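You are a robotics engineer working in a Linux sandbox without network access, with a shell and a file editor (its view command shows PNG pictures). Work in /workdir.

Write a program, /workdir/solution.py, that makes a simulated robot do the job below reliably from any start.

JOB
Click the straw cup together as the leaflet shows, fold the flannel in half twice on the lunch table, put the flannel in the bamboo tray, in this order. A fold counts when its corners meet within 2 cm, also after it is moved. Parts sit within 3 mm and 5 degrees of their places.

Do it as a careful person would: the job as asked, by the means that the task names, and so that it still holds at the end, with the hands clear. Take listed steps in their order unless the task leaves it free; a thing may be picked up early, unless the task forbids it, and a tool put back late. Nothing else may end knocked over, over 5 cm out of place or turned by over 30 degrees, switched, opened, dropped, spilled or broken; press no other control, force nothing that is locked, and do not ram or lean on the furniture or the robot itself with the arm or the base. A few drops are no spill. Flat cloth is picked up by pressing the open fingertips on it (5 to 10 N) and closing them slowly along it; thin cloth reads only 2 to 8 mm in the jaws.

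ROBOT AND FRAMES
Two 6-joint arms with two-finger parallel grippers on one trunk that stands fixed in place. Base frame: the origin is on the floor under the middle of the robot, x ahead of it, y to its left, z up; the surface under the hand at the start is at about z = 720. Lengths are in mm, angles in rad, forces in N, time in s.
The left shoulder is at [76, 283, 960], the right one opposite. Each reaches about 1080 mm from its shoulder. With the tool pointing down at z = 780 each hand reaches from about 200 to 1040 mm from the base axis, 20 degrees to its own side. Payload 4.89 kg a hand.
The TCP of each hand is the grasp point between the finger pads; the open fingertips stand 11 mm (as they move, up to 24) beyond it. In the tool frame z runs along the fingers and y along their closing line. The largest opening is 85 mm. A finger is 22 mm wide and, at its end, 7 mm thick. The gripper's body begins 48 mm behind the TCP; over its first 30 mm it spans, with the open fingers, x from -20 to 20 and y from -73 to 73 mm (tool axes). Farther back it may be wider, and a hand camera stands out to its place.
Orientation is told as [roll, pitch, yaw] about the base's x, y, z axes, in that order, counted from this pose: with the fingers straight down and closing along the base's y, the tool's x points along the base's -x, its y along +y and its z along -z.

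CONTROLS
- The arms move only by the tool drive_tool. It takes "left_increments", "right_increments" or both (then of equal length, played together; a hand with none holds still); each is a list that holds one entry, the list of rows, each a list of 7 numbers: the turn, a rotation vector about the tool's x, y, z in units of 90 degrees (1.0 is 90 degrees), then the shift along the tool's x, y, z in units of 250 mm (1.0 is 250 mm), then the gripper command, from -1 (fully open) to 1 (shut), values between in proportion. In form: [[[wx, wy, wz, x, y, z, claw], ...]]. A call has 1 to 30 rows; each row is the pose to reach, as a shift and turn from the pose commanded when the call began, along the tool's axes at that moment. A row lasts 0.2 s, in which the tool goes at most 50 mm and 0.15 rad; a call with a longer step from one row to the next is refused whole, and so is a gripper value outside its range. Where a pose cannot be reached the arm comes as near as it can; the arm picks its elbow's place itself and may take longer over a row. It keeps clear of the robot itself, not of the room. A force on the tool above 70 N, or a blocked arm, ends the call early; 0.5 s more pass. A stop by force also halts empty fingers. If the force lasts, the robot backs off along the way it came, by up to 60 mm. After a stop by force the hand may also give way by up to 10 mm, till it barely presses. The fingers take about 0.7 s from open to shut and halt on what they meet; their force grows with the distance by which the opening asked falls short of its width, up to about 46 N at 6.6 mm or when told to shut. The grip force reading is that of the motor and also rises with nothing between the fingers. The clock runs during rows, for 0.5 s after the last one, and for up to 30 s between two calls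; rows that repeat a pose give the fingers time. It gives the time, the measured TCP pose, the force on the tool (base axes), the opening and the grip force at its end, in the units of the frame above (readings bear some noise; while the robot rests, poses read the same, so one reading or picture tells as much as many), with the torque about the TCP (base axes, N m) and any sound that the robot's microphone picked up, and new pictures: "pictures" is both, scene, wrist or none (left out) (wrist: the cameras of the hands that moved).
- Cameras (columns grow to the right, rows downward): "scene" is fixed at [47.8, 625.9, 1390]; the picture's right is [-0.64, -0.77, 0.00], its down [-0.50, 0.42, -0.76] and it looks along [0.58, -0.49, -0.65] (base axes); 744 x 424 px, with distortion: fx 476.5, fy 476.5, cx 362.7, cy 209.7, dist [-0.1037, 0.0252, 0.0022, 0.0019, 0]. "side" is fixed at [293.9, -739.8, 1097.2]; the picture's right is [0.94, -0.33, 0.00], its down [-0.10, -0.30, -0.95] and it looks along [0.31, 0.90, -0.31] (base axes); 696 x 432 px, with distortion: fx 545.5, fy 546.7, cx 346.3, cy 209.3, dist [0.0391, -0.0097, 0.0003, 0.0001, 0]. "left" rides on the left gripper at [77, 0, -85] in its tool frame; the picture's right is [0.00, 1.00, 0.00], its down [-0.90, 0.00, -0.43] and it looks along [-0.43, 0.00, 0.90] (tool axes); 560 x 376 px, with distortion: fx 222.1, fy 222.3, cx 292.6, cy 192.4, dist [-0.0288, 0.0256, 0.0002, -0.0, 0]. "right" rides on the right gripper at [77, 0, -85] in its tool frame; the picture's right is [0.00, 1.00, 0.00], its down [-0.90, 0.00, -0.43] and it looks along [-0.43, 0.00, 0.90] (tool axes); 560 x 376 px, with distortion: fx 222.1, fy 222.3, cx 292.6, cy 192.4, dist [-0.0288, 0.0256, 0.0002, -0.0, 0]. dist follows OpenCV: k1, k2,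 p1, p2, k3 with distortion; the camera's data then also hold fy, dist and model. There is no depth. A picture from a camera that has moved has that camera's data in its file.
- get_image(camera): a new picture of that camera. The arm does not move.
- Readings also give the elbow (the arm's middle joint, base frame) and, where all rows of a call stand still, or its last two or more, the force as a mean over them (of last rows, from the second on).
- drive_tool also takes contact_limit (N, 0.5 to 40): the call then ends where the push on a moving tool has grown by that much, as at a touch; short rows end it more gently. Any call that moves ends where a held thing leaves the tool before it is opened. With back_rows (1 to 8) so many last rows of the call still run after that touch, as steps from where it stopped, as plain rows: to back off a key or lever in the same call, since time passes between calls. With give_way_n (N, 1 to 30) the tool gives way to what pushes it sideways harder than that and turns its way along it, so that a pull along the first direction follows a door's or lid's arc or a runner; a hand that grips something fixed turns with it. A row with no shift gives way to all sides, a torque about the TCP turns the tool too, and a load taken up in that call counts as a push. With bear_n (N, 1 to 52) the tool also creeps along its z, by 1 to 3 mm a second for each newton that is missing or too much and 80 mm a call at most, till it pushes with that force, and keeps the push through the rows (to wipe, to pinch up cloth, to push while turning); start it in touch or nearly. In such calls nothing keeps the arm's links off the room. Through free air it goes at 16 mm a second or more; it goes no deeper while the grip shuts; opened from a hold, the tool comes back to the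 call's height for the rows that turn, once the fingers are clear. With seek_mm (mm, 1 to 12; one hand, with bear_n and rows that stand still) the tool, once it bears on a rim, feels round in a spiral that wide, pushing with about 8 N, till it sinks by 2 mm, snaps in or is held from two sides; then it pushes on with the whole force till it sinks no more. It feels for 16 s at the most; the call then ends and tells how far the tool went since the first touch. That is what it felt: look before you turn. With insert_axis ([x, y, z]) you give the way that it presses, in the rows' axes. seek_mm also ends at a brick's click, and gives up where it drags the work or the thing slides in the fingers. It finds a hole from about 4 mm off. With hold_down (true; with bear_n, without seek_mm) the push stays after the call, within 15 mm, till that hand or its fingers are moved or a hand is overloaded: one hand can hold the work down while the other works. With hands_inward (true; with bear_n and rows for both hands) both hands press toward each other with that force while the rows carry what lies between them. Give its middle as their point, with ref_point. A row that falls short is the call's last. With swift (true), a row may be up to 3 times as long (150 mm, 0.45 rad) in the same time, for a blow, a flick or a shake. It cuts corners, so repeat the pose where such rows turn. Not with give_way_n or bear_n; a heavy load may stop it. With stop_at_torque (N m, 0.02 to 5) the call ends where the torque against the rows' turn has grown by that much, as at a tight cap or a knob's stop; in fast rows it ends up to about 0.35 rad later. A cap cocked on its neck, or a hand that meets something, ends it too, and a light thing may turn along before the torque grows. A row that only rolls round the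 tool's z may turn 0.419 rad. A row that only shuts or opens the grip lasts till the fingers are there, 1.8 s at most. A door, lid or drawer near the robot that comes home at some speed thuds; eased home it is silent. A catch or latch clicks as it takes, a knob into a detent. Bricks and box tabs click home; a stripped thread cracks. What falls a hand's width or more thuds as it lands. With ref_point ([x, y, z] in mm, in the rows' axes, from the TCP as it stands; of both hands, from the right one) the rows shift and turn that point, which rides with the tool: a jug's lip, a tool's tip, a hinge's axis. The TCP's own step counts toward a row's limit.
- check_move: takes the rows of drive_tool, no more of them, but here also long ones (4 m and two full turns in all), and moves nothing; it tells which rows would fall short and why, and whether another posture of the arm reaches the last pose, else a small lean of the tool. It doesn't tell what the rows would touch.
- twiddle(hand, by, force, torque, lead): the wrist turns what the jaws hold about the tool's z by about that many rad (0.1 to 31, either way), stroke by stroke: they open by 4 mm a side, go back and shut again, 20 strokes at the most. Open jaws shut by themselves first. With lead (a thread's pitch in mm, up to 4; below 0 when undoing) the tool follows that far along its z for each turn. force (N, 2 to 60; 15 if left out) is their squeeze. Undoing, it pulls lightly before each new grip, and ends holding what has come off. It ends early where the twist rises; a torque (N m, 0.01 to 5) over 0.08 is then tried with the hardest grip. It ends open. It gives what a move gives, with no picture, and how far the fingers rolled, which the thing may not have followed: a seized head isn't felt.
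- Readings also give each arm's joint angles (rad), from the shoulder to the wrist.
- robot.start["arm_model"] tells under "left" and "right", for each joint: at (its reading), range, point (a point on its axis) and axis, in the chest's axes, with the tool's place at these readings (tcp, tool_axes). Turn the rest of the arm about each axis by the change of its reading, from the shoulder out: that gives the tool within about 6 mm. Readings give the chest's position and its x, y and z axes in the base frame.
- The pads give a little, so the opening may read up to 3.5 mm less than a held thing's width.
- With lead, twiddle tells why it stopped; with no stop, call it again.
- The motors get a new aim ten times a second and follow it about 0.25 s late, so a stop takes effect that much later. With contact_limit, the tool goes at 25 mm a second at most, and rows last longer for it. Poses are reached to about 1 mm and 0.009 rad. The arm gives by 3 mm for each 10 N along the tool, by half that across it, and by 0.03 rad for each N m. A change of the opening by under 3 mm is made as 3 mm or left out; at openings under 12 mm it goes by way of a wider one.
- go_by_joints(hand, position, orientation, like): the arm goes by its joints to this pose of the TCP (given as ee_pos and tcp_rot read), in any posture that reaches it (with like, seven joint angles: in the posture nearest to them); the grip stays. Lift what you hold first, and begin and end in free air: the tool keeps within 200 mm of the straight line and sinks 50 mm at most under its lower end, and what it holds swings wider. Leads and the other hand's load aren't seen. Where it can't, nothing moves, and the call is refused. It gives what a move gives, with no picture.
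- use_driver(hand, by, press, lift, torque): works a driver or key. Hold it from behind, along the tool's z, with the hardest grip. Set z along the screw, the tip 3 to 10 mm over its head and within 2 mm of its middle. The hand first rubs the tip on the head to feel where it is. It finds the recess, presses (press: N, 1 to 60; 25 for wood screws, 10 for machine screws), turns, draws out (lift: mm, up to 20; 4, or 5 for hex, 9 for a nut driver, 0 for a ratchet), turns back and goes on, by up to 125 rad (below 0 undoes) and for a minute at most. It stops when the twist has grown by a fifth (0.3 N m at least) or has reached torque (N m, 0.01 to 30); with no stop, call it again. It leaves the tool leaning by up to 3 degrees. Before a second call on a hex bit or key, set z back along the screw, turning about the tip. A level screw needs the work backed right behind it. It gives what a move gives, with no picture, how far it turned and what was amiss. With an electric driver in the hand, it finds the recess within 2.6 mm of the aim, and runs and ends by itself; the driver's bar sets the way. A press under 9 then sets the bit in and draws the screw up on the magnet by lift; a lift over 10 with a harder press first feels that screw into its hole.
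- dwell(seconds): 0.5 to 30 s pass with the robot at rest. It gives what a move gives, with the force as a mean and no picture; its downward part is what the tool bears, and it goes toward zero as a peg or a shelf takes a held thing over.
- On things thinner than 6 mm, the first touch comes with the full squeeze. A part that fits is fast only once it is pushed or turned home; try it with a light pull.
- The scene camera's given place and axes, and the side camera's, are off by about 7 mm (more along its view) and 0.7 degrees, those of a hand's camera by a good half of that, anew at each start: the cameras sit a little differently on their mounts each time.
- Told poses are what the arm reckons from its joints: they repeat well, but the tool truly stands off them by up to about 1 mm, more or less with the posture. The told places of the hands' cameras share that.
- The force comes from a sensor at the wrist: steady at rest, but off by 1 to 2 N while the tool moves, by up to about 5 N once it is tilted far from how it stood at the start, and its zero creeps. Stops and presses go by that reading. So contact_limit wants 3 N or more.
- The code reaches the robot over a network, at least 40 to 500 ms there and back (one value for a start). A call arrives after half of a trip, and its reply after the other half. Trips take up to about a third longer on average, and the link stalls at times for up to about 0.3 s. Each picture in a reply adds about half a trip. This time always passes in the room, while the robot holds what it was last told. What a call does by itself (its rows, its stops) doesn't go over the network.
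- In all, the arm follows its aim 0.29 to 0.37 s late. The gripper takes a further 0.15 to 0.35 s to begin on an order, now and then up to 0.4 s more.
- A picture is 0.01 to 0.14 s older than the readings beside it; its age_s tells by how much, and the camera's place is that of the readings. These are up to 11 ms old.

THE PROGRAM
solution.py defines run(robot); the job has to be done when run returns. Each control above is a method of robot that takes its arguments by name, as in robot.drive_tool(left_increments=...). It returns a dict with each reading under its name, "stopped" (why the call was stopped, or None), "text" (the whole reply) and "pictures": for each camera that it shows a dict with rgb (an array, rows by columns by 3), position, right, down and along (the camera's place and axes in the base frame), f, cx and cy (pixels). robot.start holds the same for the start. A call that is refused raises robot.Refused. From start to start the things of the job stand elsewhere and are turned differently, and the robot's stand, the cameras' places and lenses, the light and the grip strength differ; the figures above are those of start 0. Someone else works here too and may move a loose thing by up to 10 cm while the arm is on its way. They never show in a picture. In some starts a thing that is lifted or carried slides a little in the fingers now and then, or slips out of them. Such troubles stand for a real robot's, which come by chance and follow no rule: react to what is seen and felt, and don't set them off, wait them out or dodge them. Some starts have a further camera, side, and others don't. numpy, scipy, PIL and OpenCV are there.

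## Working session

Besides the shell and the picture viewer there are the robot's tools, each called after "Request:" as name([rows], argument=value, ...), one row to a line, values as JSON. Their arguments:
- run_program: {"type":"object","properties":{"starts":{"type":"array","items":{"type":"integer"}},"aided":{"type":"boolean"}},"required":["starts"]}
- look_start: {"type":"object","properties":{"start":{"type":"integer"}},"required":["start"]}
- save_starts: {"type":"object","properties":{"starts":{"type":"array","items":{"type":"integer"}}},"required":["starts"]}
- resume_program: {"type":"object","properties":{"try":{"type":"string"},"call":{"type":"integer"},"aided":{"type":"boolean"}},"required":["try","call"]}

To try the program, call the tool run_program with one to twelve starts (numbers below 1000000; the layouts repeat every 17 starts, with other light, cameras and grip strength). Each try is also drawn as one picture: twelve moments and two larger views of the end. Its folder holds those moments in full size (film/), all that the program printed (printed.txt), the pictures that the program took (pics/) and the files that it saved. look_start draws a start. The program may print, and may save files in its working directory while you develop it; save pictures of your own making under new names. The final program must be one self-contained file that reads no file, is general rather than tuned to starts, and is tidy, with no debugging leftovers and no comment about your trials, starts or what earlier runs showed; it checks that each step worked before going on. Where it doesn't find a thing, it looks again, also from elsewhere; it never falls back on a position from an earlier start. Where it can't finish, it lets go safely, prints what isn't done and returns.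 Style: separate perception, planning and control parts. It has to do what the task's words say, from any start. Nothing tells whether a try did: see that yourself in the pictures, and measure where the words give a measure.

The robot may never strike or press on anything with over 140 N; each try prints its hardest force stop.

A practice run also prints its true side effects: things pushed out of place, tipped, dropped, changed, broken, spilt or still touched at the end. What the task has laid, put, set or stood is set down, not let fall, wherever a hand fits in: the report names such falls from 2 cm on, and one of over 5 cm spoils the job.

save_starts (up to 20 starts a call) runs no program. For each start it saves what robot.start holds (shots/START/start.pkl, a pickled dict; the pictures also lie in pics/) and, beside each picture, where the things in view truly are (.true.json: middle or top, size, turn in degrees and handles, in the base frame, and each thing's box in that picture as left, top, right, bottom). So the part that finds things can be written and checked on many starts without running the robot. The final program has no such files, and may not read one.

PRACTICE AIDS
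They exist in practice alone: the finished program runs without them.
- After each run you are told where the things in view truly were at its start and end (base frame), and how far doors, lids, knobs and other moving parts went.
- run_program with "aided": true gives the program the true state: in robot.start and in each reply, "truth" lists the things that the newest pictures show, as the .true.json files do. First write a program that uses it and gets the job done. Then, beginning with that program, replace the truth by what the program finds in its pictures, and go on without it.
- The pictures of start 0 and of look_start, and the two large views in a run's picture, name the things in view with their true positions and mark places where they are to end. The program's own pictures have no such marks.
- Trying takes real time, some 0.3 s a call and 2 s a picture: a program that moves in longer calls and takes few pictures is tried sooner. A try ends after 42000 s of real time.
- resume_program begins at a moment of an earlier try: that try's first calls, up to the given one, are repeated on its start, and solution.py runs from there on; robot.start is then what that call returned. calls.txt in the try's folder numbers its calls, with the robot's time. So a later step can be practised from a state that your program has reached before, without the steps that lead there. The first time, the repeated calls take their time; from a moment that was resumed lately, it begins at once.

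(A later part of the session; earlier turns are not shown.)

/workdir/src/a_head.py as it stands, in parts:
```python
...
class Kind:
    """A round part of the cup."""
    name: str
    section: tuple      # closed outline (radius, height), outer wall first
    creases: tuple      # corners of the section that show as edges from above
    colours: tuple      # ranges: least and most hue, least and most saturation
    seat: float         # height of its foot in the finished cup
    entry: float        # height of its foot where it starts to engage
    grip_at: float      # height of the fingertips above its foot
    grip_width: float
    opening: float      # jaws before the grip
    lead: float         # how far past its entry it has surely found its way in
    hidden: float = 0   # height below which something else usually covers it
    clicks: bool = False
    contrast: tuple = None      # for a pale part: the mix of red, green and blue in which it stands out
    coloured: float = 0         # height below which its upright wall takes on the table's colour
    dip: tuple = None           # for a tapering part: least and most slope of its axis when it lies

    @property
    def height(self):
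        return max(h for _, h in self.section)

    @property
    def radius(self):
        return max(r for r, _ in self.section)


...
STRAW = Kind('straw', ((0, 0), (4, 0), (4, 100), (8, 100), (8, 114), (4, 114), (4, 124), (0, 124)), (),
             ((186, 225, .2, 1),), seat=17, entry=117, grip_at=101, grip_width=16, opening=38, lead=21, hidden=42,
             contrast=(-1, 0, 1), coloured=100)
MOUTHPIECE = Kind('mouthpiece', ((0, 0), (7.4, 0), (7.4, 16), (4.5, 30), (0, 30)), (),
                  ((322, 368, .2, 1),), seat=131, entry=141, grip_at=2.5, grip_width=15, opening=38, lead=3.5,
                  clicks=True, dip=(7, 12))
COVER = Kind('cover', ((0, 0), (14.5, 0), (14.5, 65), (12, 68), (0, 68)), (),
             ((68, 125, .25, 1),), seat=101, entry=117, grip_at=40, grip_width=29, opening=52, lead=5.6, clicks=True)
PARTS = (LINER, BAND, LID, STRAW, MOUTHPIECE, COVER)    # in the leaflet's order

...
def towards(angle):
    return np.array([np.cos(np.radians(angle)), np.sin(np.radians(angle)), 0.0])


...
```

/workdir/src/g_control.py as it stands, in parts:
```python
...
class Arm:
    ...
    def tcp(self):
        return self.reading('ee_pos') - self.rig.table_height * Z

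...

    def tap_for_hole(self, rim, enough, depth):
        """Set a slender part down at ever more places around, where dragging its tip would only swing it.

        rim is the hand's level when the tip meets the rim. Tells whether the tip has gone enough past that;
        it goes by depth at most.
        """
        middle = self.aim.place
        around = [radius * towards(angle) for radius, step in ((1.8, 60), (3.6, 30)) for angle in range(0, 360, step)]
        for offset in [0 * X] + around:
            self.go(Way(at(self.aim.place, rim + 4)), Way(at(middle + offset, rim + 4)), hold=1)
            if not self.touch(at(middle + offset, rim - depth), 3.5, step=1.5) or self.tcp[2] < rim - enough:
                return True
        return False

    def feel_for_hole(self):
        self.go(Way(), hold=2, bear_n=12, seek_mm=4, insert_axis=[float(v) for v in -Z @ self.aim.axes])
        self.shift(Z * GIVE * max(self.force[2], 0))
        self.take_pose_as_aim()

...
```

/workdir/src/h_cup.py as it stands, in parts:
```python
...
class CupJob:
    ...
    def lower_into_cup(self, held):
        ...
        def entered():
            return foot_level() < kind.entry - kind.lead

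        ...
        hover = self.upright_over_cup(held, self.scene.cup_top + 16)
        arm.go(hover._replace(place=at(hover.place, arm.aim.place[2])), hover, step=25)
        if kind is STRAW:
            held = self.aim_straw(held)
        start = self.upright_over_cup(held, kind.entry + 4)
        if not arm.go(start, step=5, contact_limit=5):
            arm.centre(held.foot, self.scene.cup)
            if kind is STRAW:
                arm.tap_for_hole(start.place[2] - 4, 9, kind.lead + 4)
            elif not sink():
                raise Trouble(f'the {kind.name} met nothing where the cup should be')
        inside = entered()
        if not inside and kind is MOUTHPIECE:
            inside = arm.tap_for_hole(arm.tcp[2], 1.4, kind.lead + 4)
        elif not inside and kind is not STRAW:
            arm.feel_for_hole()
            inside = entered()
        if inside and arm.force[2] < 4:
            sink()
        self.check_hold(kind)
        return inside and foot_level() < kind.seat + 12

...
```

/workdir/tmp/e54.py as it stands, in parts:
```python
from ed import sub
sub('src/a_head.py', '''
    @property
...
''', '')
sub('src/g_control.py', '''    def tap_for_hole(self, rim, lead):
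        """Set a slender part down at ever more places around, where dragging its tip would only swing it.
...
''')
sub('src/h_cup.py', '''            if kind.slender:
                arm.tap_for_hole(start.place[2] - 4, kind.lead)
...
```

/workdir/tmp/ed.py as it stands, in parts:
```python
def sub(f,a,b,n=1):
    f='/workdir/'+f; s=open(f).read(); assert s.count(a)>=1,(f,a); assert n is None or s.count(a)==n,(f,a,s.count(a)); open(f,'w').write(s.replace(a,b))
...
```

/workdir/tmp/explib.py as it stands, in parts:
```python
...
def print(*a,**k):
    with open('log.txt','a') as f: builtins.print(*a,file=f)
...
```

```bash
cd /workdir && rm -rf src_068 && cp -r src src_068 && cd tmp && cat > e55.py <<'EOF'
from ed import sub
sub('src/a_head.py', '''    clicks: bool = False
''', '''    clicks: bool = False
    taps: float = 0     # for a slender part: the spacing of the taps that find its way in
''')
sub('src/a_head.py', "             contrast=(-1, 0, 1), coloured=100)", "             taps=1.8, contrast=(-1, 0, 1), coloured=100)")
sub('src/a_head.py', "clicks=True, dip=(7, 12))", "clicks=True, taps=1.8, dip=(7, 12))")
sub('src/a_head.py', "opening=52, lead=5.6, clicks=True)", "opening=52, lead=5.6,\n             clicks=True, taps=1.0)")
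sub('src/g_control.py', "def tap_for_hole(self, rim, enough, depth):", "def tap_for_hole(self, rim, enough, depth, spacing):")
sub('src/g_control.py', "around = [radius * towards(angle) for radius, step in ((1.8, 60), (3.6, 30)) for angle in range(0, 360, step)]",
    "around = [ring * spacing * towards(angle) for ring in (1, 2) for angle in range(0, 360, 60 // ring)]")
sub('src/h_cup.py', "arm.tap_for_hole(start.place[2] - 4, 9, kind.lead + 4)", "arm.tap_for_hole(start.place[2] - 4, 9, kind.lead + 4, kind.taps)")
sub('src/h_cup.py', '''        if not inside and kind is MOUTHPIECE:
            inside = arm.tap_for_hole(arm.tcp[2], 1.4, kind.lead + 4)
        elif not inside and kind is not STRAW:
            arm.feel_for_hole()
            inside = entered()
''', '''        if not inside and not kind.taps:
            arm.feel_for_hole()
            inside = entered()
        elif not inside and kind is not STRAW:
            inside = arm.tap_for_hole(arm.tcp[2], 1.4, kind.lead + 4, kind.taps)
''')
EOF
python3 e55.py && cd .. && awk 'length>120 {print FILENAME": "FNR}' src/*.py; grep -n "Kind(" src/*.py | cut -c1-60; python3 tmp/build.py dbg && timeout 300 python3 tmp/mock.py 3 2>&1 | tail -2; python3 tmp/build.py && cp solution.py tmp/clean_069.py.txt; diff tmp/clean_067.py.txt solution.py
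```

```text
src/a_head.py:94:HOLDER = Kind('holder', ((0, 0), (34, 0), (
src/a_head.py:96:LINER = Kind('liner', ((0, 0), (30, 0), (30
src/a_head.py:99:BAND = Kind('band', ((30.5, 0), (33.5, 0), 
src/a_head.py:101:LID = Kind('lid', ((4.5, 0), (33, 0), (33,
src/a_head.py:104:STRAW = Kind('straw', ((0, 0), (4, 0), (4,
src/a_head.py:107:MOUTHPIECE = Kind('mouthpiece', ((0, 0), (
src/a_head.py:110:COVER = Kind('cover', ((0, 0), (14.5, 0), 
2280 lines
Not done: put the flannel in the tray (the flannel has fallen onto the tray).
3 time 613 calls 230 pics 59 {'holder': [545.0, -478.0, 7.0], 'mouthpiece': [545.0, -478.0, 120.0], 'cover': [545.0, -478.0, 90.0]}
2193 lines
79a80
>     taps: float = 0     # for a slender part: the spacing of the taps that find its way in
105c106
<              contrast=(-1, 0, 1), coloured=100)
---
>              taps=1.8, contrast=(-1, 0, 1), coloured=100)
108c109
<                   clicks=True, dip=(7, 12))
---
>                   clicks=True, taps=1.8, dip=(7, 12))
110c111,112
<              ((68, 125, .25, 1),), seat=101, entry=117, grip_at=40, grip_width=29, opening=52, lead=5.6, clicks=True)
---
>              ((68, 125, .25, 1),), seat=101, entry=117, grip_at=40, grip_width=29, opening=52, lead=5.6,
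>              clicks=True, taps=1.0)
1401c1403
<     def tap_for_hole(self, rim, enough, depth):
---
>     def tap_for_hole(self, rim, enough, depth, spacing):
1408c1410
<         around = [radius * towards(angle) for radius, step in ((1.8, 60), (3.6, 30)) for angle in range(0, 360, step)]
---
>         around = [ring * spacing * towards(angle) for ring in (1, 2) for angle in range(0, 360, 60 // ring)]
1814c1816
<                 arm.tap_for_hole(start.place[2] - 4, 9, kind.lead + 4)
---
>                 arm.tap_for_hole(start.place[2] - 4, 9, kind.lead + 4, kind.taps)
1818,1820c1820
<         if not inside and kind is MOUTHPIECE:
<             inside = arm.tap_for_hole(arm.tcp[2], 1.4, kind.lead + 4)
<         elif not inside and kind is not STRAW:
---
>         if not inside and not kind.taps:
1822a1823,1824
>         elif not inside and kind is not STRAW:
>             inside = arm.tap_for_hole(arm.tcp[2], 1.4, kind.lead + 4, kind.taps)
```

Request:
run_program(starts=[642,638])

```text
start 642: the program ran to its end; ended at 716 s after 286 calls; force stops 0; side effects: none; picture: runs/069_start642/film.png
truly, at the start (base frame, mm): two-handled cup holder middle [603.0, -72.0, 756.0], turned 84.0 degrees; white cup liner middle [640.0, -217.0, 773.0], turned -90.0 degrees; purple name band middle [637.0, -313.0, 735.0], turned -90.0 degrees; blue straw middle [645.0, -390.0, 790.0], turned -90.0 degrees; yellow cup lid middle [550.0, -220.0, 742.0], turned -90.0 degrees; pink mouthpiece middle [545.0, -305.0, 743.0], turned -90.0 degrees; green straw cover middle [550.0, -375.0, 762.0], turned -90.0 degrees; flannel middle [595.0, 145.0, 738.0], its own corners [[499.0, 157.0, 723.0], [582.0, 83.0, 723.0], [771.0, 176.0, 723.0], [561.0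, 251.0, 725.0]], 38% lying open; lunch table top [750.0, 50.0, 720.0], turned 180.0 degrees; cloth tray top [535.0, 386.0, 725.0], turned -96.0 degrees; cup parts board middle [595.0, -295.0, 742.0], turned -90.0 degrees; bamboo tray middle [535.0, 386.0, 729.0], turned -96.0 degrees
truly, at the end (base frame, mm): two-handled cup holder middle [446.0, -470.0, 756.0], turned 90.0 degrees; white cup liner middle [446.0, -470.0, 773.0], turned -168.0 degrees; purple name band middle [446.0, -470.0, 773.0], turned -75.0 degrees; blue straw middle [446.0, -471.0, 799.0], turned -84.0 degrees; yellow cup lid middle [446.0, -470.0, 823.0], turned -81.0 degrees; pink mouthpiece middle [446.0, -471.0, 866.0], turned -63.0 degrees; green straw cover middle [446.0, -470.0, 855.0], turned -90.0 degrees; flannel middle [533.0, 384.0, 740.0], its own corners [[608.0, 441.0, 728.0], [608.0, 441.0, 756.0], [610.0, 442.0, 740.0], [607.0, 443.0, 734.0]], 26% lying open; lunch table top [750.0, 50.0, 720.0], turned 180.0 degrees; cloth tray top [535.0, 386.0, 725.0], turned -96.0 degrees; bamboo tray middle [535.0, 386.0, 729.0], turned -96.0 degrees; cup parts board middle [595.0, -295.0, 742.0], turned -90.0 degrees

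start 638: the program ran to its end; ended at 640 s after 229 calls; force stops 0; side effects: none; picture: runs/069_start638/film.png
truly, at the start (base frame, mm): two-handled cup holder middle [707.0, -201.0, 756.0], turned -3.0 degrees; white cup liner middle [687.0, -318.0, 773.0], turned -92.0 degrees; purple name band middle [681.0, -414.0, 735.0], turned -92.0 degrees; blue straw middle [686.0, -491.0, 790.0], turned -92.0 degrees; yellow cup lid middle [597.0, -318.0, 742.0], turned -92.0 degrees; pink mouthpiece middle [589.0, -402.0, 743.0], turned -92.0 degrees; green straw cover middle [592.0, -472.0, 762.0], turned -92.0 degrees; flannel middle [645.0, 45.0, 738.0], its own corners [[549.0, 57.0, 723.0], [632.0, -17.0, 723.0], [821.0, 77.0, 723.0], [611.0, 152.0, 725.0]], 38% lying open; lunch table top [800.0, -50.0, 720.0], turned -180.0 degrees; cloth tray top [546.0, 285.0, 725.0], turned -93.0 degrees; cup parts board middle [640.0, -394.0, 742.0], turned -92.0 degrees; bamboo tray middle [546.0, 285.0, 729.0], turned -93.0 degrees; straw cup leaflet middle [978.0, 37.0, 853.0], turned -90.0 degrees
truly, at the end (base frame, mm): two-handled cup holder middle [500.0, -574.0, 756.0], turned -90.0 degrees; white cup liner middle [500.0, -575.0, 773.0], turned -14.0 degrees; purple name band middle [499.0, -575.0, 773.0], turned -74.0 degrees; blue straw middle [499.0, -575.0, 799.0], turned -92.0 degrees; yellow cup lid middle [500.0, -575.0, 823.0], turned 178.0 degrees; pink mouthpiece middle [499.0, -575.0, 866.0], turned -69.0 degrees; green straw cover middle [500.0, -575.0, 855.0], turned -92.0 degrees; flannel middle [543.0, 276.0, 740.0], its own corners [[615.0, 338.0, 728.0], [610.0, 347.0, 742.0], [624.0, 332.0, 738.0], [617.0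, 338.0, 734.0]], 26% lying open; lunch table top [800.0, -50.0, 720.0], turned -180.0 degrees; cloth tray top [546.0, 285.0, 725.0], turned -93.0 degrees; bamboo tray middle [546.0, 285.0, 729.0], turned -93.0 degrees; cup parts board middle [640.0, -394.0, 742.0], turned -92.0 degrees; straw cup leaflet middle [978.0, 37.0, 853.0], turned -90.0 degrees
```

```bash
cd /workdir && python3 - <<'EOF'
import numpy as np, itertools
D={ # middle, tray turn, corners
'631':([560,321],-93,[[632,383,728],[633,379,748],[636,380,742],[634,387,738]]),
'636':([643,200],-78,[[697,274,734],[695,285,739],[696,276,746],[698,285,728]]),
'637':([712,445],-101,[[654,518,728],[658,526,750],[659,534,735],[656,521,734]]),
'638':([544,278],-93,[[615,342,728],[612,348,749],[624,340,741],[615,345,734]]),
'639':([638,347],-103,[[582,428,728],[580,417,746],[580,416,741],[580,427,737]]),
'640':([720,343],-112,[[681,432,728],[685,434,749],[677,427,739],[683,430,735]]),
'641':([582,452],-111,[[533,536,728],[533,534,749],[542,543,740],[534,540,740]]),
'642':([533,380],-96,[[602,441,728],[601,447,749],[610,443,739],[600,445,733]]),
'643':([583,308],-105,[[533,392,728],[540,390,754],[531,384,743],[537,390,741]]),
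'644':([607,410],-111,[[559,493,728],[557,496,750],[564,501,740],[557,496,734]]),
'645':([654,331],-57,[[674,426,728],[671,425,747],[676,426,740],[674,424,734]]),
'646':([521,418],-70,[[562,501,728],[561,502,756],[559,505,740],[568,502,734]]),
'647':([659,435],-86,[[716,510,728],[713,518,741],[723,507,737],[715,510,734]]),
'642b':([533,384],-96,[[608,441,728],[608,441,756],[610,442,740],[607,443,734]]),
'638b':([543,276],-93,[[615,338,728],[610,347,742],[624,332,738],[617,338,734]])}
R=[]
for s,(m,t,c) in D.items():
    c=np.array(c,float); 
    if s=='636': c=c[[3,2,1,0]]
    d=c[:,:2].mean(0)-m; h=np.degrees(np.arctan2(d[1],d[0]))
    a=min((t+90*k for k in range(-4,5)),key=lambda a:abs(a-(h-45)))
    u=np.array([np.cos(np.radians(a)),np.sin(np.radians(a))]); v=np.array([-u[1],u[0]])
    r=np.array([[(p-c[0])[:2]@u,(p-c[0])[:2]@v] for p in c[1:]])
    R.append(np.r_[r.ravel(),r[1]-r[0]])
    print(f'{s:5}',np.round(R[-1]).astype(int),'max %.1f'%max(np.linalg.norm((a-b)[:2]) for a,b in itertools.combinations(c,2)),'ztop',c[1,2])
R=np.array(R); print('cols: c1(u,v) c2(u,v) c3(u,v) c2-c1(u,v)'); print('mean',R.mean(0).round(1)); print('sd  ',R.std(0).round(1))
EOF
sed -n 36,61p src/a_head.py; cat src/i_flannel.py | sed -n 95,215p
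```

```text
631   [ 1 -4  4 -3  2  4  3  1] max 8.1 ztop 748.0
636   [ -4  -8  -3   1  -3 -11   1   9] max 11.2 ztop 746.0
637   [ 9 -2 17 -2  3 -1  8  1] max 16.8 ztop 750.0
638   [-3  6  9 -2  0  3 12 -7] max 14.4 ztop 749.0
639   [-11  -1 -12  -1  -1   2  -1   0] max 12.2 ztop 746.0
640   [ 3 -3 -6  2 -1 -3 -9  5] max 10.6 ztop 749.0
641   [-2 -1 10 -6  4  0 12 -5] max 12.7 ztop 749.0
642   [-2  6  8  3 -2  4  9 -3] max 10.2 ztop 749.0
643   [ 0 -7 -8  0 -1 -4 -8  7] max 10.8 ztop 754.0
644   [ 2  3  9 -2  2  3  7 -5] max 9.4 ztop 750.0
645   [-3  1  2 -1 -1 -2  5 -2] max 5.1 ztop 747.0
646   [-1  1 -1  5  6 -1 -1  4] max 9.5 ztop 756.0
647   [ -2   8   7  -3  -1   0   9 -12] max 14.9 ztop 741.0
642b  [ 0  0  2  1 -1  2  2  1] max 3.2 ztop 756.0
638b  [ -5   9   9  -6   2   0  15 -14] max 20.5 ztop 742.0
cols: c1(u,v) c2(u,v) c3(u,v) c2-c1(u,v)
mean [-1.2  0.5  3.  -0.9  0.4 -0.2  4.2 -1.4]
sd   [4.3 5.  7.7 2.8 2.5 3.6 6.9 6.3]
TRAY_SIDE, TRAY_RIM, TRAY_FLOOR = 204.0, 18.0, 5.0
CLOTH_SIDE = 292.0
BRINK = 8.0                                     # of the table, left out because the floor may look like the flannel
ROUNDING = 6.0                                  # by which the outline seen falls short of a corner
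CORNER_FLAP, FIRST_FLAP, SECOND_FLAP = 52.0, 34.0, 52.0     # cloth taken between the fingers
# Where a fold sets its corner down, toward the robot and to the left of the corner below. The right one of the
# first fold stays short, because the second fold takes that layer round the inner, shorter way.
FIRST_FOLD_AIM = {1: (1.0, 8.0), -1: (9.5, 24.5)}
SECOND_FOLD_AIM = (-8.0, 17.0)
BARE_LINE, BARE_WIDTH = 44.0, 13.0              # so far from the near hem, so much of the lower layer should show then
STROKE_LINE, STROKE_FORCE = 36.0, 3.5           # how far from the near hem, and how hard, a short layer is stroked out
STROKE_LOSS = 5.0                               # by which it follows the fingers less far
# A fold's arch in eight steps: the heights above its end, and how far each hand of the first one bows inward.
FIRST_ARCH = (37, 55, 65, 60, 42, 24, 15, 12)
SECOND_ARCH = (39, 55, 66, 69, 64, 51, 33, 12)
BOW = {1: (2, 4, 7, 9, 10, 7, 3, 0), -1: (7, 18, 31, 43, 45, 34, 13, 0)}
SECOND_HOLD = 30.0                              # how far from the near hem the second fold takes hold
PINNING_LEAN = -12.0
CARRYING_LEANS = (38.0, 32.0, 27.0, 22.0)       # the more the better, as far as the arm reaches
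OVERHANG = 30.0                                 # of the packet's corner, so that a finger gets under it
RELEASE = 27.0                                  # height at which the fingers let the packet's corner go
PACKET_TOP = 22.0                               # under a light touch
FINGER_ROOM = 42.0                              # that a pinch needs between a corner and the tray
ASTRAY = 23.0                                   # how far off the middle of the free strip the flat cloth may lie
CARRYING_HEIGHT = 205.0                         # at which the hanging packet clears the tray's rim

        if not arm.touch(at(start, 8), 4):
            raise Trouble('the fingers met nothing where the flannel should be')
        z = arm.tcp[2] - 1.5
        arm.go(Way(at(start, z)), Way(at(goal, z), pointing_down(70 + spin)), Way(at(goal, z + 4)), step=20)
        arm.shift(50 * Z)

    def corners_to_lift(self):
        """Two neighbouring corners, the right one first, after bringing them within reach of both hands."""
        tray = self.find_tray() if self.laid else None
        self.observe(self.left, self.patch.centre if self.patch else self.spot(250, 128))
        goal = self.spot(180, -27)
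        for remaining in (3, 2, 1, 0):
            pairs = self.patch.corner_pairs(-X if self.laid else X)
            if not pairs:
                raise Trouble('the flannel shows no two corners')
            right, left = sorted(pairs[0], key=lambda tip: tip.place[1])
            askew = heading(left.place - right.place) - 90
            crowding = max(0, FINGER_ROOM - beyond_rim(left.place, tray)) if tray else 0
            if not remaining or abs(askew) < 50 and distance(self.patch.centre, goal) < 90 and not crowding:
                return right, left
            if abs(askew) < 50 and crowding:
                self.slide(self.left, self.patch.centre, self.patch.centre - (crowding + 12) * Y)
            else:
                self.slide(self.left, self.patch.centre, goal, np.clip(-askew, -45, 45))
            self.observe(self.left, goal + 25 * X, height=380)

    def lay_out(self):
        """Lift the flannel by two corners, let it hang out and draw it flat onto the table."""
        drive = self.rig.drive
        tips = self.corners_to_lift()
        self.park(self.left)
        for arm in (self.right, self.left):
            self.pinch({arm: corner_pinch(tips, self.patch.centre, self.sides[arm], arm.base)}, 9, steps=0)
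        drive({arm: [Way(at(arm.aim.place, 160), pointing_down(arm.yaw)),
                     Way(self.spot(155, side * 95, 350), pointing_down(-70 * side))]
               for arm, side in self.sides.items()}, step=35)
        drive({arm: [Way(self.spot(155, side * 165, 350))] for arm, side in self.sides.items()},
              step=3, contact_limit=3)
        self.check_hold(*self.sides)
        drive({arm: laying_ways(self.scene, arm.tcp[1] - 3 * side, side) for arm, side in self.sides.items()}, step=28)
        drive({arm: smoothing_ways(arm.aim, side) for arm, side in self.sides.items()}, step=20)
        self.laid = True

    def lies_neatly(self, folds):
        """Look whether the flannel lies as it should after so many folds."""
        ahead, aside, level, height = ((225, -12, 3, 420), (95, 110, 5, 330), (105, 105, 12, 300))[folds]
        return self.observe(self.right, self.spot(ahead, aside), level, height).is_neat(folds)

    def keep_to_the_strip(self):
        """Draw a flat flannel that has come to lie near the board or the tray back to the middle."""
        astray = self.scene.cloth_line - self.patch.centre[1]
        if abs(astray) > ASTRAY:
            start = self.patch.centre + np.sign(astray) * .4 * CLOTH_SIDE * Y
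            self.slide(self.right, start, start + astray * Y)
            if not self.lies_neatly(0):
                raise Trouble('the flannel does not lie flat')

    def turn_over(self, folds):
        """Carry out the hands' parts in a fold."""
        self.pinch({arm: fold.pinch for arm, fold in folds.items()}, 11)
        self.rig.drive({arm: fold.over() for arm, fold in folds.items()}, step=20)
        if not self.hold(*folds):
            self.rig.drive({arm: fold.back() for arm, fold in folds.items()}, step=20)
        self.check_hold(*folds)
        self.rig.drive({arm: fold.out() for arm, fold in folds.items()}, step=20)

    def fold_once(self):
        """Carry the far hem over onto the near one."""
        self.keep_to_the_strip()
        self.turn_over({arm: first_fold(self.patch.corner_tips(), side) for arm, side in self.sides.items()})

    def stroke_out(self, bare):
        """The left hand holds the strip down while the right one draws the upper layer toward its right end."""
        hold, start, end = stroke_places(self.patch, bare)
        for arm, place in ((self.right, start), (self.left, hold)):
            arm.go(*arm.over_to(Way(at(place, 70), pointing_down(-70 * self.sides[arm]), 0), 130))
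        for arm, place, force in ((self.left, hold, 8), (self.right, start, STROKE_FORCE)):
            if not arm.touch(at(place, 15), force):
                raise Trouble('the fingers met nothing where the flannel should be')
        self.right.shift(end - start, step=3, hold=1)
        self.rig.drive({arm: [Way(arm.aim.place + 60 * Z), Way(opening=WIDE_OPEN)] for arm in self.sides}, step=20)

    def fold_again(self):
        """Carry the strip's right end over onto its left end, once the upper layer reaches far enough there."""
        for remaining in (2, 1, 0):
            bare = bare_width(self.view, self.patch)
            if not remaining or bare < BARE_WIDTH + 5:
                break
            self.stroke_out(bare)
            if not self.lies_neatly(1):
                raise Trouble('the first fold has come apart')
        self.park(self.right)
        self.turn_over({self.left: second_fold(self.patch, bare)})

    def fold(self):
        """Lay out, fold and fold again; a look after each step tells whether to go on, repeat it or begin anew."""
        steps, done = (self.lay_out, self.fold_once, self.fold_again), 0
        for _ in range(9):
            with suppress(Trouble):
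                persist(self.rig, steps[done], 1)
            done = next((count for count in (done + 1, done) if count and self.lies_neatly(count - 1)), 0)
            if done == len(steps):
                self.facing = 135.0
                return
        raise Trouble('it does not come to lie neatly')

    def find_tray(self):
        near = self.spot(235, 338, TRAY_RIM)
        for shift, height in ((0, 400), (-60 * X, 440), (80 * Y + 60 * X, 440)):
            view = self.look_down(self.left, near + shift, height)
            tray = find_rectangle([view], (TRAY_SIDE,) * 2, near, 180)
            if tray:
                return tray
        raise Trouble('the tray is nowhere to be seen')

    def look_at_packet(self, arm, near, spin=0.0):
        """Find the packet; where it juts out over the table's edge, its outline from before fills in the rest."""
        known, seen = self.patch, self.observe(arm, near, 12, 300)
        on_table = seen.border[:, 0] > self.scene.edge + BRINK + 3
        if seen.is_neat(2) and not on_table.all():
            self.patch = known.moved_onto(seen.border[on_table], spin)
```

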